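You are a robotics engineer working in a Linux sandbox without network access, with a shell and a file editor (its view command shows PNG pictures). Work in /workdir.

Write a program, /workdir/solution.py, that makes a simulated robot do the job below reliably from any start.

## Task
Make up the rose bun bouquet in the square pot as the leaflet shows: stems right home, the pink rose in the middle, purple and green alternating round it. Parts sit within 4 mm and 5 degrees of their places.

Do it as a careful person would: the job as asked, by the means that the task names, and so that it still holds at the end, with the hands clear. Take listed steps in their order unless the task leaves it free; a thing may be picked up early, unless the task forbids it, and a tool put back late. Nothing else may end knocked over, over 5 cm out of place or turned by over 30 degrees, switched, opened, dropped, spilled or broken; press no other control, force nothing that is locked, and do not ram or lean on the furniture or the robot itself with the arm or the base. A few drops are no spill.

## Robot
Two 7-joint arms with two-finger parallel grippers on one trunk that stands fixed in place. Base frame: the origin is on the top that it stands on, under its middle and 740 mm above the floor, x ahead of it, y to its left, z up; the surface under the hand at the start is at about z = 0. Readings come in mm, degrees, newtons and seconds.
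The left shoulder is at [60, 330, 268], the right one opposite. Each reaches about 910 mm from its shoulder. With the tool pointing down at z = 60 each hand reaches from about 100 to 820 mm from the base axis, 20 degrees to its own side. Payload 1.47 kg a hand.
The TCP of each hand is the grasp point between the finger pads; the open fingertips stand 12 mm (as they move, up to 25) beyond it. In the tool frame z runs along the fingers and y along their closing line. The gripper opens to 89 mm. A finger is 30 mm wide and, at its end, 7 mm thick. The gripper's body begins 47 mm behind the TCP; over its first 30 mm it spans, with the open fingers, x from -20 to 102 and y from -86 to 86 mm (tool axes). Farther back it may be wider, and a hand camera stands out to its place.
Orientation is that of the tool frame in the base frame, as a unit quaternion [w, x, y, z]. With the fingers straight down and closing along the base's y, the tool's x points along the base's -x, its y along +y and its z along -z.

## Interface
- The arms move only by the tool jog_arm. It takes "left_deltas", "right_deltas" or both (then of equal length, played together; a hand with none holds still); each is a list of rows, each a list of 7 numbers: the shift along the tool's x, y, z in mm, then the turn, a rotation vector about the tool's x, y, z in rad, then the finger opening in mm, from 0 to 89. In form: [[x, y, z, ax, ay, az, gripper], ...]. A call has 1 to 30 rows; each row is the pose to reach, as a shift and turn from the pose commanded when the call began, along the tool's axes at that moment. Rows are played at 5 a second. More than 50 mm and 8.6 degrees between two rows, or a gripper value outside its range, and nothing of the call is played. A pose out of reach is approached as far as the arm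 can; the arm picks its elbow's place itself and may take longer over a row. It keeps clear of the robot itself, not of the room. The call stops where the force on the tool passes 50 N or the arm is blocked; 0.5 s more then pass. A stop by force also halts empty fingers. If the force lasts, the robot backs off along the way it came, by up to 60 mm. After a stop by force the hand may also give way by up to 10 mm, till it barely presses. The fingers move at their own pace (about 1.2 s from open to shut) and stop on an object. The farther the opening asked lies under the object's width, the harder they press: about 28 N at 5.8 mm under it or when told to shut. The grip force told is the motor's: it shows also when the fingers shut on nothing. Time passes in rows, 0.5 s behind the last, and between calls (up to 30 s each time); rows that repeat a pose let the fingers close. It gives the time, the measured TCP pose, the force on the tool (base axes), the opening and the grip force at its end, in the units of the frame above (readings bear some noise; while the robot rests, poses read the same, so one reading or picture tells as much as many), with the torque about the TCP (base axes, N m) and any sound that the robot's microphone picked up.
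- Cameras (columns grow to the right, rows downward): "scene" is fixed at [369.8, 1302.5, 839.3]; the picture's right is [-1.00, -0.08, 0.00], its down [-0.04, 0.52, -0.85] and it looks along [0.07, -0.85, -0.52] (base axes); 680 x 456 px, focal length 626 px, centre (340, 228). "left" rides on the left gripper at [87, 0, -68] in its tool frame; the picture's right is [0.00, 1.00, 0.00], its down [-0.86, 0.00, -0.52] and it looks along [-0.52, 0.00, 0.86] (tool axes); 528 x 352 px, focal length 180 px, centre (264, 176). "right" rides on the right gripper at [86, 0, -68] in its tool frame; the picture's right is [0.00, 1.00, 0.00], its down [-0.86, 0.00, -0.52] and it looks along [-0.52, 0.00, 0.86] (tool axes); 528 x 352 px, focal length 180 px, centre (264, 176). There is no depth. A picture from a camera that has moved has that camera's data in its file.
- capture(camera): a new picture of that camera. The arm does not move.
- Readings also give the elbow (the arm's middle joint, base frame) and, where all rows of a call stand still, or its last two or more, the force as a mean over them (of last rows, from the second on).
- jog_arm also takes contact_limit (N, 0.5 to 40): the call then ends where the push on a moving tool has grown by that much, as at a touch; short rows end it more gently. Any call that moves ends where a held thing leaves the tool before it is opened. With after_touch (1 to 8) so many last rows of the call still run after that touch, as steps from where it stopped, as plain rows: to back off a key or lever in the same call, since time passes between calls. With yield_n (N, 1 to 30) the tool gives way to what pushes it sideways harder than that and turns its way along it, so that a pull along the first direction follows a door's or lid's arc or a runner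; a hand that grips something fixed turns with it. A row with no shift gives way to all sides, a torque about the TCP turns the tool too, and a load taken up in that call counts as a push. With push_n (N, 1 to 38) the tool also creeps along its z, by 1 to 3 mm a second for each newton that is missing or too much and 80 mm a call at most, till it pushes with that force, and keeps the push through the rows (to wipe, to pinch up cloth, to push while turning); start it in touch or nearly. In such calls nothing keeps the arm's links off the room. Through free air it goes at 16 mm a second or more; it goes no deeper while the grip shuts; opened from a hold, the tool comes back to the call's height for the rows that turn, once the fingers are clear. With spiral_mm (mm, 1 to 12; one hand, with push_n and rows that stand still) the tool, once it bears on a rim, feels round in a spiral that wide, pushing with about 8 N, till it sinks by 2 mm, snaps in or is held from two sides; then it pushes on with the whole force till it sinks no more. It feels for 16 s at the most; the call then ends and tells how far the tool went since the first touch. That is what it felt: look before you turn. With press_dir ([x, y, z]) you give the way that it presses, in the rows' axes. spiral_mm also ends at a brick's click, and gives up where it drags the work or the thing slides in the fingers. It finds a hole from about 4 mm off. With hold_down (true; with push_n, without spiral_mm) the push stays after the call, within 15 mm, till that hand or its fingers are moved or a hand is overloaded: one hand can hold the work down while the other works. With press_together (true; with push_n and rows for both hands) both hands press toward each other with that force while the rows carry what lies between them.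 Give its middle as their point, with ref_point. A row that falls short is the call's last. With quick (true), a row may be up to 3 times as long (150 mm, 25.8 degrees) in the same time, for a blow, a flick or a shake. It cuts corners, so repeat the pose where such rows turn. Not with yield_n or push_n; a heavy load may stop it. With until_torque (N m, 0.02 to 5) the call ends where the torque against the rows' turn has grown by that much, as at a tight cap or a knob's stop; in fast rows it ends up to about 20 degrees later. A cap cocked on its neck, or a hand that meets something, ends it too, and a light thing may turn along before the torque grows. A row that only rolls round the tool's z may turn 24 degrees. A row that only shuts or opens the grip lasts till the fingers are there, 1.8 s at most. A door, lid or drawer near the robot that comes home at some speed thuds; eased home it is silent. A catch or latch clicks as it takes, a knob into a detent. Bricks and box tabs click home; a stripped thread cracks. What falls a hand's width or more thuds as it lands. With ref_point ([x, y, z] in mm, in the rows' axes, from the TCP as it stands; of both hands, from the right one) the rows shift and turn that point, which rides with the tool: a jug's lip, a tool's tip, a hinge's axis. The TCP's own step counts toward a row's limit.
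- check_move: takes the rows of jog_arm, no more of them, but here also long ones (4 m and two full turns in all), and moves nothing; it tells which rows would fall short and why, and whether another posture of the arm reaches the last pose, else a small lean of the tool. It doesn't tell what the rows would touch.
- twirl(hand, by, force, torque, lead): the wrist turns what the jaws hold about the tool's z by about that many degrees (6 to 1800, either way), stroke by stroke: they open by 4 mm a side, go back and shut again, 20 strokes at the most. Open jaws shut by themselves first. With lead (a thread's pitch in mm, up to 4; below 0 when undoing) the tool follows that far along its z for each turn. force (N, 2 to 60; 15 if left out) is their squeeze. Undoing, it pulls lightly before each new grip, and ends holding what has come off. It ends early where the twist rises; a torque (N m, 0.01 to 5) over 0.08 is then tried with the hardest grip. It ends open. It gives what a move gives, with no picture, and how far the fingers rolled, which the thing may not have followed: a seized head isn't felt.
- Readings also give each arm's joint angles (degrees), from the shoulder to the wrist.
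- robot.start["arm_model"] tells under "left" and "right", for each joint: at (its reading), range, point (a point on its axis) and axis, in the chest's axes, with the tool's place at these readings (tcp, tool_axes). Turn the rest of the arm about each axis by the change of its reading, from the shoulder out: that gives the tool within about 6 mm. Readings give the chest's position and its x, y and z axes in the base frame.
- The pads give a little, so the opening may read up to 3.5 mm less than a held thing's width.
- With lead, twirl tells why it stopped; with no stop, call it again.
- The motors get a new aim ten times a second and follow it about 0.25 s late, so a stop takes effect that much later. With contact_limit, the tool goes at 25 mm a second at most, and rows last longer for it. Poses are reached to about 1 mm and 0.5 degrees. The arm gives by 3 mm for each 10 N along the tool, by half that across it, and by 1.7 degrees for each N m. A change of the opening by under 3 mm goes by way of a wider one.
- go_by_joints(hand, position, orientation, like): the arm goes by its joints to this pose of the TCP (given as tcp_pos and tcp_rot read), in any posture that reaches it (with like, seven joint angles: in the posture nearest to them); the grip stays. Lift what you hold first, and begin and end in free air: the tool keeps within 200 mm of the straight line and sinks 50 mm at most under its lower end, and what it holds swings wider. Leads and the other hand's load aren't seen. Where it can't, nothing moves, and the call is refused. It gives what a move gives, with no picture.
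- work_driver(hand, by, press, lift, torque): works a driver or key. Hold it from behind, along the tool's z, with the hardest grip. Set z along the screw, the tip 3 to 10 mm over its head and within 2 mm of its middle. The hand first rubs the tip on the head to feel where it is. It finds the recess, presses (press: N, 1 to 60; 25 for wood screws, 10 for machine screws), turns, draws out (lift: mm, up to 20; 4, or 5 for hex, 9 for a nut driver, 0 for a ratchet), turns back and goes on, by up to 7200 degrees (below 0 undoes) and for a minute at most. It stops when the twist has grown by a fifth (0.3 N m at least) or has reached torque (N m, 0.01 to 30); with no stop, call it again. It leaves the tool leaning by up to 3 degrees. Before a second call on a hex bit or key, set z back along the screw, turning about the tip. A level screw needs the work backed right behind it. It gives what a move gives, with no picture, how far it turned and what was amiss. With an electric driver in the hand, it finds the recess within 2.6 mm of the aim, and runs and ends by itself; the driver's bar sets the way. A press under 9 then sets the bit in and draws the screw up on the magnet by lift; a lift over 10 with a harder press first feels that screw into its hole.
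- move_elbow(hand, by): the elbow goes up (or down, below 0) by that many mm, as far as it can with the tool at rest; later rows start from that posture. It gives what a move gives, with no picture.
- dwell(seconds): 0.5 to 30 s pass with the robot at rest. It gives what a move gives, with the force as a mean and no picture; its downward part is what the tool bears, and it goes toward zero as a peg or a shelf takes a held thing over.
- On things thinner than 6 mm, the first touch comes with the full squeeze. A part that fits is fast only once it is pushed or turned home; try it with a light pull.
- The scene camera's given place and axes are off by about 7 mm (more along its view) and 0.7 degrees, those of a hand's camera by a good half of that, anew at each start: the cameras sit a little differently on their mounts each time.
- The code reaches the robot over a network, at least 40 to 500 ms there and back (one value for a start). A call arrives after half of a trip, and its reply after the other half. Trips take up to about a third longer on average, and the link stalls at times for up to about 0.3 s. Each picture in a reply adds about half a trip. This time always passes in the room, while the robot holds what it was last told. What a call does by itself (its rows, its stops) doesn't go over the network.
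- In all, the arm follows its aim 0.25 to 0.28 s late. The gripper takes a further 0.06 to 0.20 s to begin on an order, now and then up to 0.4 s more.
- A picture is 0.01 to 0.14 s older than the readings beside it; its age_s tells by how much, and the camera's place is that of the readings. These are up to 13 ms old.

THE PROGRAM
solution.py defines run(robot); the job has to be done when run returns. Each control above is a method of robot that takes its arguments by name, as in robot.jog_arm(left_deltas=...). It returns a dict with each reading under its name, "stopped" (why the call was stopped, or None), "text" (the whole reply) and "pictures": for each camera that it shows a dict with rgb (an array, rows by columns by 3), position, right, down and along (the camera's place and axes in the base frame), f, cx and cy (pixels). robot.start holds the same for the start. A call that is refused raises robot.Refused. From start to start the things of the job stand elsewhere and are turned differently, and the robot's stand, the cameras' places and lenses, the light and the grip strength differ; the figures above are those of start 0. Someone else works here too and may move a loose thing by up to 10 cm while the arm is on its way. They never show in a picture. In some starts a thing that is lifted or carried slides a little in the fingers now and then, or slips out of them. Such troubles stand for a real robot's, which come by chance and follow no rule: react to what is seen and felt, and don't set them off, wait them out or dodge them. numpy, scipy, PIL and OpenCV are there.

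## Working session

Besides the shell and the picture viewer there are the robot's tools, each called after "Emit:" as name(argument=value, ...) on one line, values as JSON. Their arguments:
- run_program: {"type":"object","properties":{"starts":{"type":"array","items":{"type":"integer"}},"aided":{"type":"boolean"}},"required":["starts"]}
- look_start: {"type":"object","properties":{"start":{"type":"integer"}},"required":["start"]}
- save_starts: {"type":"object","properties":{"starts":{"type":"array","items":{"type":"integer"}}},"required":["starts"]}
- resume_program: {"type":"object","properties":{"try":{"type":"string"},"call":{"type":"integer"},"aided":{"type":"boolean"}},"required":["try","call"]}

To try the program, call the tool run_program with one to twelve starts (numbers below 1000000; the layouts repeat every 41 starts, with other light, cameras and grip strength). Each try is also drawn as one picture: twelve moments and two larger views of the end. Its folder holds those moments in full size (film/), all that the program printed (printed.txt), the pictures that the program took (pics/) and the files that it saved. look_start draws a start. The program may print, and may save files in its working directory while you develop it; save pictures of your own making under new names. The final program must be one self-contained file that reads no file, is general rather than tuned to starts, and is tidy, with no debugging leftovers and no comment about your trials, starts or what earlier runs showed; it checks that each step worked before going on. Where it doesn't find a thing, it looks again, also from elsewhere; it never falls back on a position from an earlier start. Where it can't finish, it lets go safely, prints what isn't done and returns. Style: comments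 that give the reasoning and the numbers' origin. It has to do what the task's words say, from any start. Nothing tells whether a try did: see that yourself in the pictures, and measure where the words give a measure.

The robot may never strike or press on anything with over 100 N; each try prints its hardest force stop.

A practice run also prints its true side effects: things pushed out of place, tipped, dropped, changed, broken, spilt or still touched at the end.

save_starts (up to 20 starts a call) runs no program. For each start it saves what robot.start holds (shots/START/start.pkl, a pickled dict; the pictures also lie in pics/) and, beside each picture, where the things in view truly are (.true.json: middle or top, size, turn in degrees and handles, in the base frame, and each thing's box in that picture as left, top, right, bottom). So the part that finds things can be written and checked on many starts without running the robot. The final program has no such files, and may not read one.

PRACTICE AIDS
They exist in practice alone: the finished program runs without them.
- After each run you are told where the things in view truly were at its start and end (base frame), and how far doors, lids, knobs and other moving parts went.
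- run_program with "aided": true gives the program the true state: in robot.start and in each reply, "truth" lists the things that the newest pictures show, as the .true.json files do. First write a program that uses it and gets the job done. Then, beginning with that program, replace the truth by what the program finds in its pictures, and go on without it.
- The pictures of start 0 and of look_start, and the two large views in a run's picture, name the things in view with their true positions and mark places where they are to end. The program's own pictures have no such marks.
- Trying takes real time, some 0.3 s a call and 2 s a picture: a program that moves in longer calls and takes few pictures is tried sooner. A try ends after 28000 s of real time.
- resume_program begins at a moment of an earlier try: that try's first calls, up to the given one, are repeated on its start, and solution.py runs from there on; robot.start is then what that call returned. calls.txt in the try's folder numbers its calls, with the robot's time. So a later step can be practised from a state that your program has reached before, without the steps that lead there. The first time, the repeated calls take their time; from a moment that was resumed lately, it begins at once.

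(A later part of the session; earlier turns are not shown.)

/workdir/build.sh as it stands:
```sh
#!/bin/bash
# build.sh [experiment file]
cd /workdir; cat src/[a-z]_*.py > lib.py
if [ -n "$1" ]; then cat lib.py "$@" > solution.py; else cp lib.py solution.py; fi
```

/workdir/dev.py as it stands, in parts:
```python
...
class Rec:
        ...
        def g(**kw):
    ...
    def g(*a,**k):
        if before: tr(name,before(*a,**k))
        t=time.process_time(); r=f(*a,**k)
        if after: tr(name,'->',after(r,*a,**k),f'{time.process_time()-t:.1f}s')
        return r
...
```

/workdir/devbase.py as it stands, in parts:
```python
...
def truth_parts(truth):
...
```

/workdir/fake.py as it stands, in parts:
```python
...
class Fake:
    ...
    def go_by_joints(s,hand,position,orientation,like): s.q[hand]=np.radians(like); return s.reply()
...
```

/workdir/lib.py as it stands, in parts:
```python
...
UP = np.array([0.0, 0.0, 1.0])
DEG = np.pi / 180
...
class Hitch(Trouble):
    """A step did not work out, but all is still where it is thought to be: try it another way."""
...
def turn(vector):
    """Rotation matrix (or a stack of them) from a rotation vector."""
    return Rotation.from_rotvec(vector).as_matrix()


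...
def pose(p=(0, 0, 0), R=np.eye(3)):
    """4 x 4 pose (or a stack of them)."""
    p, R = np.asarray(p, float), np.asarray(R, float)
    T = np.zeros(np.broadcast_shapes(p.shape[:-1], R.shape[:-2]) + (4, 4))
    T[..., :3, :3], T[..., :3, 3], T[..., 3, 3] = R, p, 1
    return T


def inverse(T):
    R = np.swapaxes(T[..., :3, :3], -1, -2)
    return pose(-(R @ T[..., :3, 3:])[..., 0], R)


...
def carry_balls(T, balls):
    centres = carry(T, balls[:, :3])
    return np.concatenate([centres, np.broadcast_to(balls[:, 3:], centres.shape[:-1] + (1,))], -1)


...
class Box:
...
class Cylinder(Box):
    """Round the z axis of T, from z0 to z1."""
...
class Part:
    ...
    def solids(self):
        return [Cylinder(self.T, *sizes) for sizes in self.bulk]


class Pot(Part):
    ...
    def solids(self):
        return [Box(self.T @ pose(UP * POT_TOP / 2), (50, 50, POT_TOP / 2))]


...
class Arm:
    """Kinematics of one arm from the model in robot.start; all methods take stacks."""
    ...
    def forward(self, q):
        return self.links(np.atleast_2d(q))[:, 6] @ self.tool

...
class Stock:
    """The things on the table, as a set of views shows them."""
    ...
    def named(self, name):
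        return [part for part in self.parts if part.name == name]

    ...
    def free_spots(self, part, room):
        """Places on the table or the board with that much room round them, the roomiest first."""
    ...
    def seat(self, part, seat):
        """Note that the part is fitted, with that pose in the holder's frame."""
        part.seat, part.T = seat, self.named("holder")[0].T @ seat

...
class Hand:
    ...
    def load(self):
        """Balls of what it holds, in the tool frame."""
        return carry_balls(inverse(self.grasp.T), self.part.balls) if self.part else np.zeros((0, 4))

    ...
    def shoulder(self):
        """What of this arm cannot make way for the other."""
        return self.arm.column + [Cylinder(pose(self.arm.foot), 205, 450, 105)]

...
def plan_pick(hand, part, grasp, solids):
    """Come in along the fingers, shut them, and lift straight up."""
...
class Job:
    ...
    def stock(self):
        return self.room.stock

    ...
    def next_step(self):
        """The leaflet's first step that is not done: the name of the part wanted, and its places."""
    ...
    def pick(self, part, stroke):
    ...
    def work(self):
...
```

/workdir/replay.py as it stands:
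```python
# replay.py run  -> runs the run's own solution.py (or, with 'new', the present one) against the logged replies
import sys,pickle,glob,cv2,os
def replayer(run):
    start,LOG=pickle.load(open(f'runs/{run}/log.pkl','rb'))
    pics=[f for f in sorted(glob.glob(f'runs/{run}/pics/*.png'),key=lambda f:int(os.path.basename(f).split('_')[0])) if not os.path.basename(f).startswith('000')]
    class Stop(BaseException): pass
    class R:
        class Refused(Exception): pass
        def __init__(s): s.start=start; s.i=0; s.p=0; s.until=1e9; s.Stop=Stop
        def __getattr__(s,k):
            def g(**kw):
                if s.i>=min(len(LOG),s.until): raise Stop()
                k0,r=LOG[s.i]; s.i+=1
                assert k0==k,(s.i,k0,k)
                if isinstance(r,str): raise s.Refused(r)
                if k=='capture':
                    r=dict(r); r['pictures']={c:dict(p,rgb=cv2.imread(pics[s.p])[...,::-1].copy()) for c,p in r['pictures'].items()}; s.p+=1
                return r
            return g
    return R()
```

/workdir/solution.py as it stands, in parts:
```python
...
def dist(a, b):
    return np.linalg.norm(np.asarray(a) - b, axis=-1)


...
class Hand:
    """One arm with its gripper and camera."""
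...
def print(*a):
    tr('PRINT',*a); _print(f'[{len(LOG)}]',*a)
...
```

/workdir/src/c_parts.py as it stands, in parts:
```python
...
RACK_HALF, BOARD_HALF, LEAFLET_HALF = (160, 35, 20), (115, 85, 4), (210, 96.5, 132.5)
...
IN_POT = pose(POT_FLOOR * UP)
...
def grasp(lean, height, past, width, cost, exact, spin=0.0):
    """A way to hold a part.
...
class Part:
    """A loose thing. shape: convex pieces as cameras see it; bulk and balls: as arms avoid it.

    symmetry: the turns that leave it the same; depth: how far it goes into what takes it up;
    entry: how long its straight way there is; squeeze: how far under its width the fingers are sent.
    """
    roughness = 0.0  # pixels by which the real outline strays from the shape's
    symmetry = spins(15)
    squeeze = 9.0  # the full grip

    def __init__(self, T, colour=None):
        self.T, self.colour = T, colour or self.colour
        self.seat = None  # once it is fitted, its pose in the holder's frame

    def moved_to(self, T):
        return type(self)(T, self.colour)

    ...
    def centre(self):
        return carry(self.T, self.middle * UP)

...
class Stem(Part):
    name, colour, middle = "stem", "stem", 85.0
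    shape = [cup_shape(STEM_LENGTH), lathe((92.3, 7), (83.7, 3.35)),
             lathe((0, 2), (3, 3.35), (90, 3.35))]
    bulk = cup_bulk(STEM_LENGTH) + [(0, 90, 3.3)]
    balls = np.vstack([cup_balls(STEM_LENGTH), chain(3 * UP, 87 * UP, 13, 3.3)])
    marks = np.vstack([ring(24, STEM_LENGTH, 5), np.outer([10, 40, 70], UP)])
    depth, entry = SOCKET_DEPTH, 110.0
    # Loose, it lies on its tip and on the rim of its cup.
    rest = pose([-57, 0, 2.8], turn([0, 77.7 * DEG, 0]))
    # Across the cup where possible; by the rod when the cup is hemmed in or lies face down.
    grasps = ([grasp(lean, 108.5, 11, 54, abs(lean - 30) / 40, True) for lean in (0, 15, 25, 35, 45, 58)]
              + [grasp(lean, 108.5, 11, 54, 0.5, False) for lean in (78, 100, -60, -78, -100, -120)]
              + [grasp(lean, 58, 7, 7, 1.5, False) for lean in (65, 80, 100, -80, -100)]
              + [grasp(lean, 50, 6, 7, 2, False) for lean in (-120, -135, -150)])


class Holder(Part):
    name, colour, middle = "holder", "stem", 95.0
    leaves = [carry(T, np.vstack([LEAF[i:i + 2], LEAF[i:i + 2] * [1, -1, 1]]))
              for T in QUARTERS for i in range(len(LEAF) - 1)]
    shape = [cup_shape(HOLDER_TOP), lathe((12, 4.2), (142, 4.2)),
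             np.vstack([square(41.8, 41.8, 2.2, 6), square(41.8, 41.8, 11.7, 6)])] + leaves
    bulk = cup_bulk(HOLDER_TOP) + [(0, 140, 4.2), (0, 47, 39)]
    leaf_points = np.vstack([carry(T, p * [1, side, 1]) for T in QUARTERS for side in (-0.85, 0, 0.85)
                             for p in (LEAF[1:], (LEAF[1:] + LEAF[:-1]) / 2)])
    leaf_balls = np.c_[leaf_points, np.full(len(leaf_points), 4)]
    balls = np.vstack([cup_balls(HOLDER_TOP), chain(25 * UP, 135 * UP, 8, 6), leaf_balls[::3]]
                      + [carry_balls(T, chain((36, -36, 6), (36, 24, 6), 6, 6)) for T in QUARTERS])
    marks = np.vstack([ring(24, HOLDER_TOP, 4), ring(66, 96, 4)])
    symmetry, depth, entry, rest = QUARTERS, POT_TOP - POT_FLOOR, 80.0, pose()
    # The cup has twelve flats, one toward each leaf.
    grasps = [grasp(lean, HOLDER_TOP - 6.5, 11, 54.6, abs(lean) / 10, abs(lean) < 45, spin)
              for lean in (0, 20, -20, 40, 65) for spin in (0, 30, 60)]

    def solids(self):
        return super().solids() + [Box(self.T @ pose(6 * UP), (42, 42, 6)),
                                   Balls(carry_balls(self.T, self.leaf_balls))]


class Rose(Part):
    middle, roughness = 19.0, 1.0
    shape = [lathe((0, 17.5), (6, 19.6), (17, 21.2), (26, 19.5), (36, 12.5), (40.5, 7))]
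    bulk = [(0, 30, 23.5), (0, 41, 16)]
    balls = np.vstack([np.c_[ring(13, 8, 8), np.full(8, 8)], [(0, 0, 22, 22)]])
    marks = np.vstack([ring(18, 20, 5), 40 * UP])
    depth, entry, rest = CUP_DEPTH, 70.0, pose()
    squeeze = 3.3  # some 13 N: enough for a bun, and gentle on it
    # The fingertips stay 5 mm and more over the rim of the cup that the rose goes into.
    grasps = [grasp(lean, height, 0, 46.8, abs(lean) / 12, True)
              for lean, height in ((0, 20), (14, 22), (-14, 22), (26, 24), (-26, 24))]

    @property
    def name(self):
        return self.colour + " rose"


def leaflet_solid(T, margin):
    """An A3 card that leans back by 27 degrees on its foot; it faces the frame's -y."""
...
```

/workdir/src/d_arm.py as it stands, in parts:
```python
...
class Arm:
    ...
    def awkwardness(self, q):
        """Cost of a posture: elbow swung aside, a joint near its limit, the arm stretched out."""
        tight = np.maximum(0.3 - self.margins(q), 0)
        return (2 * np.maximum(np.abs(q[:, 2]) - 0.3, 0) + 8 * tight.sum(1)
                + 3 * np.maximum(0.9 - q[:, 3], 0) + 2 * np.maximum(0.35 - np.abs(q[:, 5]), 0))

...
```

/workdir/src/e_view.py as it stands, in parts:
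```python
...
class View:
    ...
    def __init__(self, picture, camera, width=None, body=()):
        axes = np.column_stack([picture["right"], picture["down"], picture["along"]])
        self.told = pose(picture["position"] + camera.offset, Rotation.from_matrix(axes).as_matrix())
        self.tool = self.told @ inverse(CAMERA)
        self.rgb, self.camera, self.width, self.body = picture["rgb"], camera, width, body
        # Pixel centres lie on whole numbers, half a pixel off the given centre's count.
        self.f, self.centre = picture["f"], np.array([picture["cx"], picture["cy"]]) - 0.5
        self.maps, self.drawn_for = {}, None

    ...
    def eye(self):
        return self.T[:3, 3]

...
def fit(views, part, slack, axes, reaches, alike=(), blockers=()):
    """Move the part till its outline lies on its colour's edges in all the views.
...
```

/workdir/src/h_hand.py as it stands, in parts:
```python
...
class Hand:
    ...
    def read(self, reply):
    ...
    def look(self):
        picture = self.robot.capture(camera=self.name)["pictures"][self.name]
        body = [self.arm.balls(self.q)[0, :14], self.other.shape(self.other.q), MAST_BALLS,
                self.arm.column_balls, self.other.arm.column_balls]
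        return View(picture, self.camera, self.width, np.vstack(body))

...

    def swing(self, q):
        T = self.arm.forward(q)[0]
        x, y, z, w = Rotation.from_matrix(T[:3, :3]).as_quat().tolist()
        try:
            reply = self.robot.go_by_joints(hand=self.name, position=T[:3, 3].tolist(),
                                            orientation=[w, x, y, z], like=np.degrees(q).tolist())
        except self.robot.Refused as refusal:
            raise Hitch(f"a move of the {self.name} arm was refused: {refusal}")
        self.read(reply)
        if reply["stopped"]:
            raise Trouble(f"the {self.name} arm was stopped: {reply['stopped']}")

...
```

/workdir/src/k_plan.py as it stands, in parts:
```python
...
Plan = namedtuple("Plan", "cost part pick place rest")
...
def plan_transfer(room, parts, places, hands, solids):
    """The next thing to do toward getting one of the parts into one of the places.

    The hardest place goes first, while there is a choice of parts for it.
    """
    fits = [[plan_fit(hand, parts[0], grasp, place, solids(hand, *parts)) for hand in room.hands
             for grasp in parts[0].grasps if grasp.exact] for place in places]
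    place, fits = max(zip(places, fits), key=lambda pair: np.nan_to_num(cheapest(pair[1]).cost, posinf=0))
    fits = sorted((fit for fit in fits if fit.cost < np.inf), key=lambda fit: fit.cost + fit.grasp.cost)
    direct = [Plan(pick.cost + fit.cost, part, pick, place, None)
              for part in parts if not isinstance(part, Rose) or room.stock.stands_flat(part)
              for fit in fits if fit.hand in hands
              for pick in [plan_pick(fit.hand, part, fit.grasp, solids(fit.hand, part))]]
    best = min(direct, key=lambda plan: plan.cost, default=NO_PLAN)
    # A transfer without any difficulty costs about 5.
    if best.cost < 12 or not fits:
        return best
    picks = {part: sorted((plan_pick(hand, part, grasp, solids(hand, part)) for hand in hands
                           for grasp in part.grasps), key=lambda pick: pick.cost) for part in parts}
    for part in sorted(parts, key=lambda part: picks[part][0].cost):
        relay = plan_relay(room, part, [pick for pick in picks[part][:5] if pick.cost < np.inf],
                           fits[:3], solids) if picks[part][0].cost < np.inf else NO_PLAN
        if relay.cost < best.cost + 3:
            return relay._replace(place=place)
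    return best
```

Emit:
run_program(starts=[26], aided=true)

```text
start 26: the program ran to its end; ended at 303 s after 197 calls; force stops 0; side effects: none; picture: runs/011_start26/film.png
truly, at the start (base frame, mm): square gift pot middle [264.0, 85.0, 44.0], turned -51.0 degrees; stem holder middle [278.0, 321.0, 82.0], turned 163.0 degrees; pink steamed rose middle [399.0, -222.0, 29.0], turned -93.0 degrees; cupped stem middle [503.0, 478.0, 15.0], turned 19.0 degrees; purple steamed rose middle [137.0, -27.0, 21.0], turned 33.0 degrees; cupped stem middle [572.0, 166.0, 15.0], turned -160.0 degrees; green steamed rose middle [347.0, -294.0, 29.0], turned -23.0 degrees; cupped stem middle [454.0, 261.0, 66.0], turned -91.0 degrees; purple steamed rose middle [450.0, -150.0, 29.0], turned 47.0 degrees; cupped stem middle [452.0, 179.0, 66.0], turned -91.0 degrees; green steamed rose middle [441.0, -299.0, 29.0], turned 117.0 degrees; bun board middle [399.0, -222.0, 4.0], turned -93.0 degrees; leaflet middle [652.0, -165.0, 133.0], turned -84.0 degrees
truly, at the end (base frame, mm): square gift pot middle [264.0, 85.0, 44.0], turned -51.0 degrees; stem holder middle [264.0, 86.0, 128.0], turned -141.0 degrees; pink steamed rose middle [399.0, -222.0, 29.0], turned -93.0 degrees; cupped stem middle [503.0, 478.0, 15.0], turned 19.0 degrees; purple steamed rose middle [137.0, -27.0, 21.0], turned 33.0 degrees; cupped stem middle [306.0, 82.0, 114.0], turned -47.0 degrees; green steamed rose middle [347.0, -294.0, 29.0], turned -23.0 degrees; cupped stem middle [268.0, 128.0, 114.0], turned -141.0 degrees; purple steamed rose middle [450.0, -150.0, 29.0], turned 47.0 degrees; cupped stem middle [260.0, 44.0, 114.0], turned -144.0 degrees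; green steamed rose middle [441.0, -299.0, 29.0], turned 117.0 degrees; stem rack middle [455.0, 305.0, 20.0], turned -91.0 degrees; bun board middle [399.0, -222.0, 4.0], turned -93.0 degrees; leaflet middle [652.0, -165.0, 133.0], turned -84.0 degrees
[150] Setback: the left hand cannot get a look at the holder.
[152] Setback: a move of the left arm was refused: it found no way there; nothing moved.
34, in g
    if after: tr(name,'->',after(r,*a,**k),f'{time.process_time()-t:.1f}s')
                           ~~~~~^^^^^^^^^^
  File "solution.py", line 1938, in <lambda>
    wrap(globals(),'plan_transfer',after=lambda p,*a:f"{p.part.name} {p.part.centre} cost {p.cost:.1f} {p.pick.hand.name} {lean(p.pick.grasp)} open {p.pick.opening} "+('direct' if p.rest is None else f'relay {p.rest[:3,3]}') if p.part else 'NONE')
                                                                                                        ^^^^^^^^^^^^^^^^
AttributeError: 'NoneType' object has no attribute 'name'

cpu 43
```

```bash
cd /workdir; grep -v '  pic' runs/011_start26/trace.txt | cut -c1-210 | head -90
```

```text
[44] survey -> 18 views, walls 3, missing [] hol[278. 321.  95.] pot[263.  85.  50.] ste[454. 260.  92.] ste[450. 179.  92.] ste[511. 453.  21.] ste[561. 191.  21.] gre[ 347. -293.   27.] gre[ 439. -300.   27.]
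[44] plan_transfer -> holder [277.5 321.   95. ] cost 5.3 left -0/55 open 72.6 direct 1.4s
[50]     fit pot 2 S 0.61/365 moved [0.3 0.6 0.3] 0.2 err [-0.6  0.9  0.2] tilt 0.2/0
[50]     fit pot 1 S 0.70/221 moved [-0.1  0.2 -0. ] 0.1 err [-0.7  1.1  0.1] tilt 0.3/0
[54]     fit holder 2 S 0.92/578 moved [ 0.2 -0.2  0.3] 0.1 err [-0.3 -0.1 -0. ] tilt 0.1/0
[54]     fit holder 1 S 0.93/224 moved [-0.2 -0.2 -0. ] 0.1 err [-0.5 -0.3 -0.1] tilt 0.2/0
[54] plan_transfer -> holder [277.7 320.8  95.3] cost 5.1 left -0/55 open 72.6 direct 1.0s
[54] pick 
[57]     fit holder 1 S 0.88/196 moved [ 0.1 -0.2  0. ] 0.0 err [-0.2 -0.3 -0. ] tilt 0.1/0
[58]    jog_arm left [277.6, 321.4, 166.9] F [0.3, -0.3, -1.1] w 72.7 0.1 
[59]     fit holder 1 S 0.87/337 moved [0. 0. 0.] 0.1 err [-0.3 -0.1 -0. ] tilt 0.0/0
[62]     fit holder 1 H 0.94/314 moved [ 0.3 -0.2 -0.1] 0.1 err [-0.4  0.3 -0.1] tilt 0.1/0
[62] fit 
[65]     fit holder 1 H 0.93/313 moved [0.3 0.3 0. ] 0.1 err [-0.   0.5  0.5] tilt 34.4/34
[65]     fit pot 1 S 0.60/129 moved [ 0.4 -1.3  0. ] 0.4 err [-0.1 -0.4  0.2] tilt 0.2/0
[69]     fit holder 1 H 0.91/311 moved [0.2 0.2 0. ] 0.2 err [-0.6 -0.2  0.3] tilt 0.7/1
[71]    jog_arm left [262.8, 84.8, 212.9] F [-0.4, -0.4, 0.0] w 51.3 16.9 ['stopped in row 18 (left hand): the force on the tool changed by as much as was asked; the commanded pose now l']
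[78]     fit holder 2 S 0.97/671 moved [ 0.3 -1.  -0.4] 0.2 err [-0.6 -0.2 -0. ] tilt 0.1/0
[78]     fit holder 1 S 0.97/434 moved [ 0.1 -0.  -0.1] 0.1 err [-0.5 -0.3 -0.1] tilt 0.0/0
[78] plan_transfer -> stem [453.7 259.7  91.9] cost 4.8 left 25/54 open 72 direct 3.3s
[84]     fit stem 2 A 0.79/151 moved [0.2 0.9 0.7] 3.7 err [-0.1  0.4 -0.9] tilt 1.6/1
[84]     fit stem 2 S 0.85/180 moved [-0.7 -0.2  0. ] 2.9 err [-3.3 -2.  -1.4] tilt 3.1/2
[84]     fit stem 1 S 0.98/87 moved [-0.  -0.2  0. ] 0.4 err [-0.1  0.3 -0.9] tilt 1.7/1
[84] plan_transfer -> stem [453.9 260.6  92.6] cost 4.7 left 35/54 open 72 direct 0.9s
[84] pick 
[87]     fit stem 1 S 0.98/90 moved [ 0.1  0.5 -0. ] 1.3 err [ 0.1  0.9 -0.9] tilt 1.7/1
[88]    jog_arm left [453.2, 265.1, 124.3] F [0.1, 0.2, -1.0] w 72.0 0.0 
[89]     fit stem 1 S 0.92/122 moved [0.1 1.1 0.1] 0.5 err [ 0.1  1.5 -0.8] tilt 1.6/1
[92]     fit stem 1 H 0.94/115 moved [ 0.3 -0.2 -0. ] 1.0 err [ 0.  -0.4 -0.4] tilt 1.2/1
[92] fit 
[95]     fit stem 1 H 0.97/170 moved [-0.6  0.3 -0.5] 0.3 err [-0.8  0.6 -0.8] tilt 62.9/63
[95]     fit holder 1 S 0.94/203 moved [-0.2  0.2 -0. ] 0.1 err [-0.8 -0.1 -0.1] tilt 0.0/0
[99]     fit stem 1 H 0.94/150 moved [-0.6 -0.5  0.2] 0.2 err [-0.9 -0.7 -0.2] tilt 22.4/22
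[99]     fit holder 1 S 0.82/250 moved [ 0.9  1.3 -0.1] 0.1 err [ 0.3  1.1 -0.1] tilt 0.1/0
[101]    jog_arm left [275.6, 153.0, 168.0] F [0.4, -0.2, 0.6] w 51.7 16.4 ['stopped in row 15 (left hand): the force on the tool changed by as much as was asked; the commanded pose now l']
[102]    jog_arm left [276.1, 153.0, 167.7] F [0.0, 0.3, 0.7] w 51.7 16.5 ['stopped in row 4 (left hand): the force on the tool changed by as much as was asked; the commanded pose now li']
[104] plan_transfer -> stem [449.2 178.4  92. ] cost 4.8 left 25/54 open 72 direct 2.5s
[109]     fit stem 2 A 0.69/182 moved [1.3 0.9 0.5] 2.8 err [ 0.1 -0.4 -0.9] tilt 2.0/2
[109]     fit stem 2 A 0.69/182 moved [1.3 1.  0.5] 1.3 err [ 0.1 -0.3 -1. ] tilt 1.9/2
[109]     fit stem 2 A 0.68/180 moved [1.3 0.9 0.5] 2.2 err [ 0.1 -0.3 -1. ] tilt 1.9/2
[109]     fit stem 2 A 0.69/180 moved [1.3 0.9 0.5] 11.1 err [ 0.1 -0.4 -0.9] tilt 2.0/2
[109]     fit stem 2 A 0.68/178 moved [1.3 0.9 0.5] 14.6 err [ 0.1 -0.4 -0.9] tilt 2.0/2
[109]     fit stem 1 S 0.81/111 moved [-0.  0. -0.] 0.5 err [ 0.1 -0.3 -1. ] tilt 2.0/2
[109] plan_transfer -> stem [450.5 179.4  92.5] cost 4.8 left 25/54 open 72 direct 0.9s
[109] pick 
[112]     fit stem 1 S 0.71/89 moved [ 0.1 -0.4 -0. ] 0.7 err [ 0.3 -0.7 -1. ] tilt 2.0/2
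[113]    jog_arm left [450.5, 175.3, 126.0] F [-0.8, 0.0, -0.4] w 72.1 0.1 
[114]     fit stem 1 S 0.76/152 moved [-0.2 -0.3 -0.1] 2.6 err [ 0.  -0.6 -1. ] tilt 2.0/2
[117]     fit stem 1 H 0.91/148 moved [ 0.2  0.8 -0.9] 0.9 err [-0.4  0.8 -1.6] tilt 1.9/2
[117] fit 
[119]     fit stem 1 H 0.99/157 moved [-0.4 -0.3  0.9] 0.8 err [-0.6  0.4 -0.5] tilt 34.9/35
[119]     fit holder 1 S 0.98/202 moved [-0.1  0.5 -0.1] 0.8 err [-0.7  0.3 -0.1] tilt 0.1/0
[123]     fit stem 1 H 0.96/135 moved [ 0.6  0.6 -0. ] 0.7 err [ 0.3  1.6 -1. ] tilt 23.1/22
[123]     fit holder 1 S 0.88/219 moved [-0.3 -0.1  0. ] 0.8 err [-0.9 -0.3 -0. ] tilt 0.1/0
[125]    jog_arm left [253.3, 18.0, 168.6] F [0.4, 0.6, 0.9] w 52.6 16.3 ['stopped in row 15 (left hand): the force on the tool changed by as much as was asked; the commanded pose now l']
[126]    jog_arm left [254.0, 17.8, 166.9] F [-1.5, -1.9, 9.2] w 52.0 15.3 
[128] plan_transfer -> stem [561.2 191.4  20.9] cost 5.7 left 25/54 open 72 direct 1.4s
[135]     fit stem 2 A 0.96/329 moved [ 0.3  0.2 -0.8] 3.9 err [-0.9  0.5 -0.8] tilt 77.4/78
[135]     fit stem 1 S 0.97/141 moved [-0.3  0.2  0.1] 0.2 err [-1.3  0.7 -0.8] tilt 77.3/78
[135] plan_transfer -> stem [561.5 191.6  20.2] cost 7.2 left 45/54 open 72 direct 0.7s
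[135] pick 
[139]     fit stem 1 S 0.99/151 moved [ 0.2 -1.1  0. ] 0.1 err [-0.7 -0.6 -0.8] tilt 77.4/78
[140]    jog_arm left [550.8, 217.6, 34.5] F [0.2, 0.5, -0.1] w 72.2 0.1 
[141]     fit stem 1 S 1.00/231 moved [-0.   0.1  0.1] 0.1 err [-1.   0.6 -0.7] tilt 77.4/78
[144]     fit stem 1 H 1.00/199 moved [ 0.1 -0.8  0.7] 0.3 err [-0.4 -0.3 -0.1] tilt 77.7/78
[144] fit 
[145] REFUSED go_by_joints it found no way there; nothing moved {'hand': 'left', 'position': [617.7, 151.5, 496.5], 'orientation': [0.1, 0.9, 0.2, 0.5], 'like': [18.1, -10.6, 4.3, 109.6, -42.7, 34.0, 75.7]}
[145] REFUSED go_by_joints it found no way there; nothing moved {'hand': 'left', 'position': [620.9, 70.5, 518.6], 'orientation': [0.1, 0.8, 0.1, 0.5], 'like': [19.8, -6.9, 6.3, 107.0, -42.6, 22.5, 70.0]}
[146] REFUSED go_by_joints it found no way there; nothing moved {'hand': 'left', 'position': [619.1, 293.1, 467.5], 'orientation': [0.0, 0.9, 0.3, 0.4], 'like': [18.8, -12.2, -8.2, 109.9, -33.4, 43.4, 69.7]}
[146] REFUSED go_by_joints it found no way there; nothing moved {'hand': 'left', 'position': [629.0, 185.6, 521.8], 'orientation': [-0.3, 0.8, -0.3, 0.4], 'like': [21.1, -10.0, 0.4, 106.2, -51.7, 38.4, 8.0]}
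[146] PRINT Setback: the left hand cannot get a look at the holder.
[147] lay_down 
[147] REFUSED go_by_joints it found no way there; nothing moved {'hand': 'left', 'position': [601.1, 607.4, 530.1], 'orientation': [0.0, 0.6, 0.6, 0.5], 'like': [12.1, -8.9, -33.2, 102.6, -39.7, 33.1, 84.9]}
[147] PRINT Setback: a move of the left arm was refused: it found no way there; nothing moved.
[148] lay_down 
[154]    jog_arm left [414.8, 634.1, 34.2] F [0.7, 0.2, 0.3] w 54.6 23.1 ['stopped in row 9 (left hand): the force on the tool changed by as much as was asked; the commanded pose now li']
[156] plan_transfer -> stem [398.  657.7  20.9] cost 6.2 left 45/54 open 72 direct 1.3s
[162]     fit stem 2 A 0.99/310 moved [-2.4  0.3  0.1] 1.4 err [-0.6  0.2  0.2] tilt 77.7/78
[162]     fit stem 1 S 0.99/162 moved [ 0. -0.  0.] 0.0 err [-0.6  0.2  0.2] tilt 77.7/78
[162] plan_transfer -> stem [395.5 658.   21. ] cost 6.2 left 35/54 open 72 direct 0.7s
[162] pick 
[166]     fit stem 1 S 0.99/140 moved [ 0.2  0.1 -0. ] 0.1 err [-0.3  0.3  0.2] tilt 77.7/78
[167]    jog_arm left [413.7, 633.8, 32.9] F [0.0, 0.4, -0.8] w 71.8 0.1 
[168]     fit stem 1 S 0.97/210 moved [-0.2 -0.1  0. ] 0.1 err [-0.8  0.1  0.2] tilt 77.7/78
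[171]     fit stem 1 H 0.99/181 moved [-0.5  0.5 -0. ] 0.5 err [-0.5  0.6 -0.1] tilt 77.6/77
[171] fit 
[175]     fit stem 1 H 0.99/181 moved [-0.   0.1 -0.1] 0.3 err [-0.   0.4 -1.1] tilt 82.5/83
[175]     fit holder 1 S 0.99/167 moved [-0.6  0.4 -0. ] 0.5 err [-0.3  0.2 -0.1] tilt 0.1/0
[179]     fit stem 1 H 0.95/132 moved [-0.7 -0.5  0.2] 0.0 err [-0.7 -1.1  0.1] tilt 22.5/22
[179]     fit holder 1 S 0.82/209 moved [ 1.6  1.7 -0. ] 0.3 err [ 1.9  1.4 -0.1] tilt 0.0/0
```

```bash
cd /workdir; cat > rp.py <<'E'
import sys,importlib.util
from replay import replayer
def rp(run,until,path=None):
    """replay up to call number `until`; returns (module, job)"""
    sp=importlib.util.spec_from_file_location('sol',path or f'runs/{run}/solution.py'); m=importlib.util.module_from_spec(sp); sp.loader.exec_module(m)
    R=replayer(run); R.until=until; job=m.Job(R)
    try: job.work()
    except R.Stop: pass
    except Exception as e: print('EXC',repr(e))
    return m,job
E
cat > t5.py <<'E'
from rp import *
import numpy as np,pickle
np.set_printoptions(suppress=True,precision=1,linewidth=200)
start,LOG=pickle.load(open('runs/011_start26/log.pkl','rb'))
from lib import *
A=Arm(start,'left'); last=None
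for i,(k,r) in enumerate(LOG):
    if 140<i<160:
        print(i,k,r if isinstance(r,str) else (r.get('left_tcp_pos'),r.get('left_joint angles')))
    if not isinstance(r,str) and 'left_width' in r and 55<i<72: print(i,k,r['left_width'],r['left_finger_force'])
print([r.get('right_joint angles') for k,r in LOG[140:143]])
E
python3 t5.py; grep -v '  pic' runs/011_start26/trace.txt | cut -c1-210 | sed -n '91,96p'
```

```text
57 jog_arm 72.7 0.1
59 jog_arm 51.3 17.0
60 jog_arm 51.3 16.8
62 go_by_joints 51.3 16.5
63 go_by_joints 51.3 16.1
65 go_by_joints 51.3 16.8
66 go_by_joints 51.3 16.7
67 jog_arm 51.3 16.8
69 jog_arm 51.3 16.5
70 jog_arm 51.3 16.9
71 jog_arm 60.0 0.0
141 jog_arm ([551.0, 217.8, 34.4], [-4.0, 38.6, -4.7, 108.2, -118.1, -38.6, 49.3])
142 jog_arm ([550.4, 217.6, 124.5], [3.1, 29.2, -11.7, 104.7, -127.1, -47.4, 64.5])
143 capture (None, None)
144 go_by_joints ([640.4, 200.1, 635.3], [1.6, -2.3, -6.5, 92.2, -92.2, -27.3, 54.5])
145 go_by_joints it found no way there; nothing moved
146 go_by_joints it found no way there; nothing moved
147 go_by_joints ([638.5, 272.4, 690.3], [0.3, -8.1, -7.0, 93.7, -89.2, -13.4, 51.5])
148 go_by_joints it found no way there; nothing moved
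149 go_by_joints it found no way there; nothing moved
150 jog_arm ([638.5, 272.5, 690.2], [0.3, -8.1, -7.0, 93.7, -89.2, -13.4, 51.5])
151 go_by_joints it found no way there; nothing moved
152 jog_arm ([638.5, 272.5, 690.2], [0.3, -8.1, -7.0, 93.7, -89.2, -13.4, 51.5])
153 go_by_joints ([639.5, 429.5, 587.0], [-22.0, -12.0, 3.5, 107.6, -88.5, -2.6, 76.9])
154 go_by_joints ([581.1, 608.8, 351.8], [-36.9, -2.1, 18.4, 118.2, -73.5, 41.0, 106.1])
155 go_by_joints ([341.4, 635.2, 194.2], [-62.0, 6.9, 42.9, 129.0, -58.1, 83.3, 135.8])
156 go_by_joints ([414.6, 633.3, 124.9], [-69.7, 15.8, 44.9, 123.1, -50.0, 63.4, 130.5])
157 jog_arm ([414.2, 634.6, 53.3], [-65.0, 25.4, 38.8, 123.7, -59.7, 59.1, 139.9])
158 jog_arm ([414.8, 634.1, 34.2], [-64.8, 28.8, 38.6, 123.1, -62.7, 59.1, 142.5])
159 jog_arm ([414.8, 634.1, 34.1], [-64.8, 28.8, 38.6, 123.1, -62.7, 59.1, 142.5])
[None, [30.8, -47.7, -13.0, 131.3, -9.7, 95.6, 74.1], [30.8, -47.7, -13.0, 131.2, -9.7, 95.6, 74.1]]
[181]    jog_arm left [336.4, 84.3, 175.5] F [0.0, 0.0, -0.6] w 54.1 21.9 ['stopped in row 12 (left hand): the force on the tool changed by as much as was asked; the commanded pose now l']
[183]     fit stem 1 H 0.97/117 moved [-0.  -0.1  0. ] 0.6 err [-1.2 -0.6 -0.7] tilt 23.1/23
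[183]     fit holder 1 S 0.80/196 moved [0.4 0.5 0. ] 0.2 err [ 1.3  0.9 -0.1] tilt 0.1/0
[185]    jog_arm left [335.8, 83.7, 172.2] F [-0.1, -0.2, -0.7] w 54.1 21.8 ['stopped in row 13 (left hand): the force on the tool changed by as much as was asked; the commanded pose now l']
[187]     fit stem 1 H 0.93/127 moved [-0. -0.  0.] 1.2 err [-0.4 -0.1 -0.8] tilt 23.5/23
[187]     fit holder 1 S 0.84/205 moved [0.8 0.4 0. ] 0.4 err [ 1.7  0.8 -0.1] tilt 0.1/0
```

```bash
cd /workdir; sed -n 140,148p runs/011_start26/calls.txt; cat > x5.py <<'E'
def run(robot):
    S=pickle.load(open('/workdir/shots/26/start.pkl','rb')) if False else robot.start
    print([k for k in S if 'model' in k], S['left_joint angles'])
    A=Arm(S,'left'); q0=np.radians(S['left_joint angles']); q1=np.radians([18.1,-10.6,4.3,109.6,-42.7,34.0,75.7])
    def go(q,like=True):
        T=A.forward(q)[0]; x,y,z,w=Rotation.from_matrix(T[:3,:3]).as_quat().tolist()
        try:
            r=robot.go_by_joints(hand='left',position=T[:3,3].tolist(),orientation=[w,x,y,z],**({'like':np.degrees(q).tolist()} if like else {})); print('ok',np.round(np.array(r['left_joint angles'])-np.degrees(q),1),r['time']); return True
        except robot.Refused as e: print('refused',np.degrees(q).round())
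    print(A.forward(np.linspace(q0,q1,7))[:,:3,3].round())
    go(q1)
    for s in (.25,.5,.75,1): go(q0+s*(q1-q0))
    go(q0); go(q1)
E
./build.sh devbase.py x5.py
```

```text
140 226.0 s jog_arm
141 226.1 s capture
142 227.7 s jog_arm
143 229.9 s jog_arm
144 229.9 s capture
145 232.0 s go_by_joints
146 234.1 s go_by_joints
147 235.9 s jog_arm
148 237.3 s jog_arm
```

Emit:
resume_program(try="011_start26", call=145)

```text
start 26: the program ran to its end; ended at 238 s after 7 calls; force stops 0; side effects: posy stem is still touched; picture: runs/012_start26/film.png
truly, at the start (base frame, mm): square gift pot middle [264.0, 85.0, 44.0], turned -51.0 degrees; stem holder middle [278.0, 321.0, 82.0], turned 163.0 degrees; pink steamed rose middle [399.0, -222.0, 29.0], turned -93.0 degrees; cupped stem middle [503.0, 478.0, 15.0], turned 19.0 degrees; purple steamed rose middle [137.0, -27.0, 21.0], turned 33.0 degrees; cupped stem middle [572.0, 166.0, 15.0], turned -160.0 degrees; green steamed rose middle [347.0, -294.0, 29.0], turned -23.0 degrees; cupped stem middle [454.0, 261.0, 66.0], turned -91.0 degrees; purple steamed rose middle [450.0, -150.0, 29.0], turned 47.0 degrees; cupped stem middle [452.0, 179.0, 66.0], turned -91.0 degrees; green steamed rose middle [441.0, -299.0, 29.0], turned 117.0 degrees; bun board middle [399.0, -222.0, 4.0], turned -93.0 degrees; leaflet middle [652.0, -165.0, 133.0], turned -84.0 degrees
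truly, at the end (base frame, mm): square gift pot middle [264.0, 85.0, 44.0], turned -51.0 degrees; stem holder middle [263.0, 85.0, 128.0], turned -141.0 degrees; pink steamed rose middle [399.0, -222.0, 29.0], turned -93.0 degrees; cupped stem middle [503.0, 478.0, 15.0], turned 19.0 degrees; purple steamed rose middle [137.0, -27.0, 21.0], turned 33.0 degrees; cupped stem middle [674.0, 172.0, 500.0], turned -73.0 degrees; green steamed rose middle [347.0, -294.0, 29.0], turned -23.0 degrees; cupped stem middle [268.0, 127.0, 114.0], turned -142.0 degrees; purple steamed rose middle [450.0, -150.0, 29.0], turned 47.0 degrees; cupped stem middle [259.0, 44.0, 114.0], turned -144.0 degrees; green steamed rose middle [441.0, -299.0, 29.0], turned 117.0 degrees; bun board middle [399.0, -222.0, 4.0], turned -93.0 degrees
['arm_model'] [1.6, -2.3, -6.5, 92.2, -92.2, -27.3, 54.5]
[[641. 200. 635.]
 [652. 191. 644.]
 [660. 185. 639.]
 [663. 180. 620.]
 [658. 174. 588.]
 [644. 165. 546.]
 [618. 152. 496.]]
refused [ 18. -11.   4. 110. -43.  34.  76.]
ok [-0.9 -0.   0.8  0.2  0.8 -0.3 -0.7] 233.6
ok [-1.9 -0.1  1.8  0.1  0.4  0.   0. ] 234.7
ok [-2.5 -0.1  2.3  0.   0.9 -0.1 -0.7] 235.7
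ok [-3.2 -0.2  2.8  0.2  1.  -0.5 -0.9] 236.9
refused [  2.  -2.  -6.  92. -92. -27.  54.]
ok [-3.2 -0.2  2.8  0.2  1.  -0.6 -0.9] 237.8
```

```bash
cd /workdir; cat > t5.py <<'E'
from rp import *
import numpy as np,sys
run=sys.argv[1]
sp=importlib.util.spec_from_file_location('sol',f'runs/{run}/solution.py'); m=importlib.util.module_from_spec(sp); sp.loader.exec_module(m)
R=replayer(run); job=m.Job(R); out=[]
sw=m.Hand.swing
def swing(h,q,*a):
    q0=h.q; sw(h,q,*a)
    dev=m.dist(h.arm.forward(np.linspace(q0,q,9))[:,:3,3],h.arm.forward(np.linspace(q0,h.q,9))[:,:3,3]).max()
    out.append((R.i,round(np.degrees(np.abs(q-q0).max())),round(np.degrees(np.abs(h.q-q).max())),round(dev)))
m.Hand.swing=swing
try: job.work()
except BaseException as e: print(repr(e))
print(out)
E
python3 t5.py 011_start26
```

```text
[0] Setback: the left hand cannot get a look at the holder.
[0] Setback: a move of the left arm was refused: it found no way there; nothing moved.
AttributeError("'NoneType' object has no attribute 'name'")
[(5, 2, 0, 0), (7, 90, 2, 0), (9, 90, 2, 1), (11, 91, 4, 1), (13, 4, 1, 0), (15, 91, 4, 0), (17, 92, 2, 1), (19, 91, 6, 0), (21, 60, 1, 1), (22, 61, 4, 1), (24, 6, 4, 0), (26, 74, 3, 1), (28, 227, 1, 1), (30, 92, 2, 1), (31, 93, 2, 1), (33, 59, 9, 2), (34, 68, 2, 2), (36, 39, 1, 1), (38, 89, 4, 1), (39, 89, 5, 1), (41, 34, 1, 1), (43, 194, 3, 2), (46, 44, 1, 1), (47, 45, 15, 1), (49, 80, 25, 0), (51, 61, 1, 1), (53, 44, 1, 1), (56, 71, 1, 1), (63, 46, 2, 1), (64, 30, 3, 0), (66, 18, 3, 0), (67, 19, 1, 1), (74, 28, 3, 0), (76, 32, 1, 1), (77, 12, 7, 1), (80, 27, 1, 1), (81, 49, 3, 1), (83, 95, 0, 1), (86, 11, 0, 0), (93, 68, 0, 0), (94, 23, 3, 1), (96, 19, 3, 0), (97, 73, 1, 1), (106, 20, 8, 1), (108, 151, 3, 1), (111, 85, 4, 1), (118, 66, 1, 1), (120, 45, 1, 0),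 (121, 31, 4, 1), (130, 93, 6, 1), (131, 28, 1, 2), (133, 23, 0, 1), (134, 60, 1, 1), (137, 100, 2, 1), (138, 59, 1, 1), (145, 35, 9, 6), (148, 14, 3, 2), (154, 25, 0, 3), (155, 43, 6, 1), (156, 43, 3, 1), (157, 19, 4, 1), (163, 48, 1, 1), (164, 29, 2, 1), (166, 76, 7, 1), (169, 16, 3, 0), (170, 54, 4, 4), (177, 108, 7, 1), (178, 34, 4, 0), (179, 13, 9, 1), (181, 70, 0, 0), (182, 25, 0, 1)]
```

```bash
cd /workdir; grep -v '  pic' runs/011_start26/trace.txt | cut -c1-170 | sed -n '97,102p'; cat > t6.py <<'E'
from rp import *
import numpy as np
np.set_printoptions(suppress=True,precision=1,linewidth=200)
m,job=rp('011_start26',1e9); room=job.room
st=[p for p in job.stock.named('stem') if p.seat is None][0]; print(st.T[:3,3],st.T[:3,2]*100, [(f.low,f.high) for f in job.stock.fixtures[2:]])
for h in room.hands:
    S=room.solids(st)+h.other.shoulder()
    print([(round(np.degrees(np.arctan2(-g.T[2,0],-g.T[2,2]))),g.width,round(m.plan_pick(h,st,g,S).cost,1)) for g in st.grasps])
print(len(job.stock.free_spots(st,85)))
E
python3 t6.py
```

```text
[189]    jog_arm left [333.8, 84.2, 170.0] F [0.4, -0.6, 0.1] w 54.1 21.6 ['stopped in row 15 (left hand): the force on the tool changed by as much as was asked; the comm
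[190]    jog_arm left [332.7, 83.7, 167.6] F [1.7, -1.9, 6.6] w 54.1 22.6 
[192] Traceback (most recent call last):
  File "solution.py", line 1947, in run
    try: _run(Rec(robot))
         ~~~~^^^^^^^^^^^^
[0] Setback: the left hand cannot get a look at the holder.
[0] Setback: a move of the left arm was refused: it found no way there; nothing moved.
EXC AttributeError("'NoneType' object has no attribute 'name'")
[482.4 531.2   3.5] [ 34.1 -91.8  20.4] [(array([364.4, 146.1,   0. ]), array([499.6, 477.9,  40. ])), (array([ 544., -636.,  -16.]), array([ 756., -444.,  176.])), (array([544., 544., -16.]), array([816., 736., 256.]))]
[(0, 54, inf), (15, 54, inf), (25, 54, inf), (35, 54, inf), (45, 54, inf), (58, 54, inf), (78, 54, inf), (100, 54, inf), (-60, 54, inf), (-78, 54, inf), (-100, 54, inf), (-120, 54, inf), (65, 7, inf), (80, 7, inf), (100, 7, inf), (-80, 7, inf), (-100, 7, inf), (-120, 7, inf), (-135, 7, inf), (-150, 7, inf)]
[(0, 54, inf), (15, 54, inf), (25, 54, inf), (35, 54, inf), (45, 54, inf), (58, 54, inf), (78, 54, inf), (100, 54, inf), (-60, 54, inf), (-78, 54, inf), (-100, 54, inf), (-120, 54, inf), (65, 7, inf), (80, 7, inf), (100, 7, inf), (-80, 7, inf), (-100, 7, inf), (-120, 7, inf), (-135, 7, inf), (-150, 7, inf)]
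576
```

```bash
cd /workdir; python3 - <<'E'
s=open('src/c_parts.py').read()
s=s.replace('''              + [grasp(lean, 58, 7, 7, 1.5, False) for lean in (65, 80, 100, -80, -100)]
''','''              + [grasp(lean, 58, 7, 7, 1.5, False) for lean in (65, 80, 100, -80, -100)]
              + [grasp(lean, 32, 4, 7, 2.5, False) for lean in (78, -78)]
''').replace("108.5, 11, 54,","108.5, 11, 53,").replace("11, 54.6,","11, 53,")
s=s.replace("    squeeze = 9.0  # the full grip","    squeeze = 20.0  # the full grip").replace("squeeze = 3.3  # some 13 N: enough for a bun, and gentle on it","squeeze = 4.0  # 10 to 16 N: enough for a bun, and gentle on it")
open('src/c_parts.py','w').write(s)
s=open('src/d_arm.py').read()
s=s.replace("2 * np.maximum(0.35 - np.abs(q[:, 5]), 0))","3 * np.clip(0.45 - q[:, 5], 0, 0.8))")
s=s.replace('''elbow swung aside, a joint near its limit, the arm stretched out."""''','''elbow swung aside, a joint near its limit, arm stretched, wrist flipped."""''')
open('src/d_arm.py','w').write(s)
s=open('src/h_hand.py').read()
s=s.replace('''    def swing(self, q):
''','''    def swing(self, q, halvings=3):
        """One straight move of the joints; one that is refused as a whole often passes in parts."""
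''')
s=s.replace('''            raise Hitch(f"a move of the {self.name} arm was refused: {refusal}")
        self.read(reply)
''','''            if not halvings:
                raise Hitch(f"a move of the {self.name} arm was refused: {refusal}")
            self.swing((self.q + q) / 2, halvings - 1)
            return self.swing(q, halvings - 1)
        self.read(reply)
''')
s=s.replace('''                self.arm.column_balls, self.other.arm.column_balls]''','''                self.arm.column_balls, self.other.arm.column_balls, carry_balls(self.T, self.load)]''')
open('src/h_hand.py','w').write(s)
s=open('src/e_view.py').read()
s=s.replace('''        self.rgb, self.camera, self.width, self.body = picture["rgb"], camera, width, body
''','''        self.picture, self.rgb = picture, picture["rgb"]
        self.camera, self.width, self.body = camera, width, body
''')
open('src/e_view.py','w').write(s)
s=open('src/k_plan.py').read()
s=s.replace('''plan_pick(fit.hand, part, fit.grasp, solids(fit.hand, part))]]''','''plan_pick(fit.hand, part, fit.grasp, solids(fit.hand, part))] if pick.hand]''')
open('src/k_plan.py','w').write(s)
E
./build.sh
cat > t2.py <<'E'
from fake import *
import sys
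def truth_stock(s,truth):
    parts,fix,walls=truth_parts(truth); st=Stock.__new__(Stock); st.parts=parts
    g=lambda n:[pose(np.array(t['centre'])*[1,1,0],turn(UP*t['yaw']*DEG)) for t in truth if n in t['name']]
    st.board=g('board')[0]; lf=g('leaflet'); rk=g('rack')
    if not rk:
        sm=[p for p in parts if p.name=='stem' and p.tilt<.1]
    st.fixtures=[leaflet_solid(lf[0],8) if lf else Cylinder(pose([2e3,0,0]),0,1,1),Box(st.board@pose(4*UP),BOARD_HALF),Box(rk[0]@pose(20*UP),np.add(RACK_HALF,(2,1,0))) if rk else Cylinder(pose([2e3,0,0]),0,1,1)]
    B=st.board; c=np.mean([p.centre for p in parts],0)*[1,1,0]; n=B[:3,1]*np.sign(B[:3,1]@c); e=B[:3,0]
    st.corners=np.array([c+a*e+b*n for a,b in((-750,-380),(750,-380),(750,330),(-750,330))])
    return st,walls
if __name__=='__main__':
  for s in map(int,sys.argv[1:]):
    t0=time.time(); F=Fake(s); job=Job(F); room=job.room; room.stock,room.walls=truth_stock(s,F.start['truth']); st=room.stock; out=[]
    for it in range(20):
        step=job.next_step()
        if not step: break
        parts=[p for p in st.named(step[0]) if p.seat is None]
        pl=plan_transfer(room,parts,step[1],room.hands,lambda h,*but:room.solids(*but)+h.other.shoulder())
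        if not pl.part:
            out.append(f'NONE-{step[0]}{[p.centre.round() for p in parts]}'); pl=Plan(0,parts[0],None,step[1][0],None)
        else: out.append(f"{step[0][0]}{pl.cost:.0f}{pl.pick.hand.name[0]}{np.degrees(np.arctan2(-pl.pick.grasp.T[2,0],-pl.pick.grasp.T[2,2])):.0f}{'r' if pl.pick.grasp.width<10 else ''}{'>' if pl.rest is not None else ''}")
        if pl.rest is not None: pl.part.T=pl.rest
        elif step[0]=='holder': pl.part.T=pl.place.base.T@IN_POT; st.seat(pl.part,np.eye(4)); st.seat(pl.place.base,inverse(IN_POT))
        else: st.seat(pl.part,pl.place.base.seat@pl.place.offset)
    print(s,' '.join(out),round(time.time()-t0),flush=True)
E
export OMP_NUM_THREADS=1; (python3 t2.py $(seq 0 14) > /tmp/a.txt 2>&1 & python3 t2.py $(seq 15 29) > /tmp/b.txt 2>&1; wait); cat /tmp/a.txt /tmp/b.txt
```

```text
0 h5l-0 s8l58 s10l100> s5l35 s15l-80r> s5l35 NONE-stem[array([809., 156.,  21.])] g6l-0 g10l-0> g5l-0 p5l-0 p5l-0 p5l-0 23
1 h5l-0 s5l25 s5l25 s10l100> s5l35 s11l-120> s5l35 g5l-0 g5r-0 p5l-0 p5r-0 p5l-0 18
2 h5r-0 s5r35 s5r45 s6l45 s16r100r> s5l25 g5r-0 g10r-0> g5l-0 p5r-0 p11r14> p5l-0 p5r-0 18
3 h5l-0 s6l25 s5l35 s10l78> s5l35 s10l-78> s5l35 g8l14 NONE-green rose[array([90.,  0., 19.])] p7l-0 p7r14 p5l-0 19
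4 h5l-0 s5l25 s10l58 s10l-100> s5l35 s12l-120> s5l35 g5l-0 g10l-0> g5l-0 p5l-0 p5r-0 p5l-0 22
5 h5l-0 s5l35 s6r58 s9r58 s11l45 g5l-0 g7r14 p5r-0 p5r-0 p5l-0 20
6 h5l-0 s5l35 s6l58 s11l100> s6l45 NONE-stem[array([893., 232.,  21.])] g5l-0 g5r-0 p5l-0 p10l-0> p6r-0 p5l-0 18
7 h5l-0 s6l45 s6l58 s8l58 s15l-80r> s5l35 g7l14 g5r-0 p7l14 p10r-0> p5l-0 p5l-0 16
8 h5l-0 s5l15 s11l-100> s5l25 s11l100> s5l35 s15l78r> s5l35 g6l-0 g5l-0 p5r-0 p7l-0 p5l-0 22
9 h5r-0 s6l45 s5r35 s17r78r> s5r35 NONE-stem[array([280., 353.,  21.])] g6l-0 g5l-0 p9l-0 p10l-0> p5l-0 p6l-0 19
10 h5l-0 s5l35 s5l35 s10r58 s11l-78> s5l35 g5l-0 g5r-0 p5l-0 p5r-0 p5l-0 18
11 h5l-0 s5r25 s7l25 s7r58 s13r100> s7l15 g7l14 g7r14 p5l-0 p6l-0 p5l-0 24
12 h5l-0 s5l35 s5l35 s6l58 s10l-100> s5l35 g6l-0 g5l-0 p5l-0 p11l14> p5l-0 p5l-0 19
13 h5l-0 s5l15 s10l100> s5l35 s12l-80r> s5l35 NONE-stem[array([859., 206.,  21.])] g6l-0 g8l14 p5l-0 p10r-0> p5r-0 p5l-0 17
14 h5l-0 s5l25 s5l25 s5r45 s12l80r> s5l35 g5l-0 g5r-0 p5l-0 p5r-0 p5l-0 17
15 h5l-0 s5l15 s5l35 s6r58 s10l58 g5r-0 g5l-0 p5l-0 p6l-0 p5l-0 17
16 h5l-0 s5l15 s5l35 s10l58 NONE-stem[array([850., 534.,  21.])] g5l-0 g10r-0> g5r-0 p5r-0 p10r-0> p5l-0 p5l-0 17
17 h5l-0 s9l58 s5l35 s5l25 s11l100> s5l25 g10l26 g5l-0 p10l-0> p5l-0 p10r-0> p5l-0 p6l-0 19
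18 h5r-0 s5r15 s5l35 s9l58 s14l78> s5l45 g7l-14 g5l-0 p5l-0 p5l-0 p5l-0 19
19 h5l-0 s7l58 s9l58 s10l100> s5l35 NONE-stem[array([489.,  80.,  21.])] g5l-0 g5r-0 p5l-0 p5r-0 p5l-0 19
20 h5l-0 s6l45 s11l58 s11l-100> s5l35 s12l-80r> s5l35 g6l-0 g6l-0 p5l-0 p5l-0 p5r-0 21
21 h5l-0 s5l25 s6l58 s14l78r> s5l35 NONE-stem[array([804., 264.,  21.])] g5l-0 g5r-0 p5l-0 p5r-0 p5l-0 18
22 h5l-0 s5l25 s9l58 s10l100> s5l35 s13l80r> s5l45 g5l-0 g5r-0 p5l-0 p5r-0 p5r-0 19
23 h5l-0 s5l15 s9l58 s10l58 NONE-stem[array([823.,  97.,  21.])] g6l-0 g5l-0 p5l-0 p5r-0 p5l-0 15
24 h5l-0 s5l25 s5l25 s5l15 s10l58 g5l-0 g5r-0 p5l-0 p5r-0 p5r-0 17
25 h5l-0 s5l35 s5l35 s11l-120> s5l35 s12l80r> s5l35 g5l-0 g5r-0 p5l-0 p5r-0 p5l-0 18
26 h5l-0 s5l35 s5l15 s5l35 s5l35 g5l-0 g5r-0 p5l-0 p5l-0 p5l-0 18
27 h5l-0 s5l15 s11l100> s5l35 s11l-120> s5l35 s11l100> s5l35 g7l14 g10r-0> g5l-0 p5l-0 p10r-0> p5r-0 p5l-0 22
28 h5l-0 s5l25 s5r25 s5l25 s10l58 g5l-0 g5l-0 p5l-0 p5l-0 p5l-0 17
29 h5l-0 s5r15 s5l25 s6l58 NONE-stem[array([846., 390.,  21.])] g6l-0 g5l-0 p5l-0 p5r-0 p5l-0 14
```

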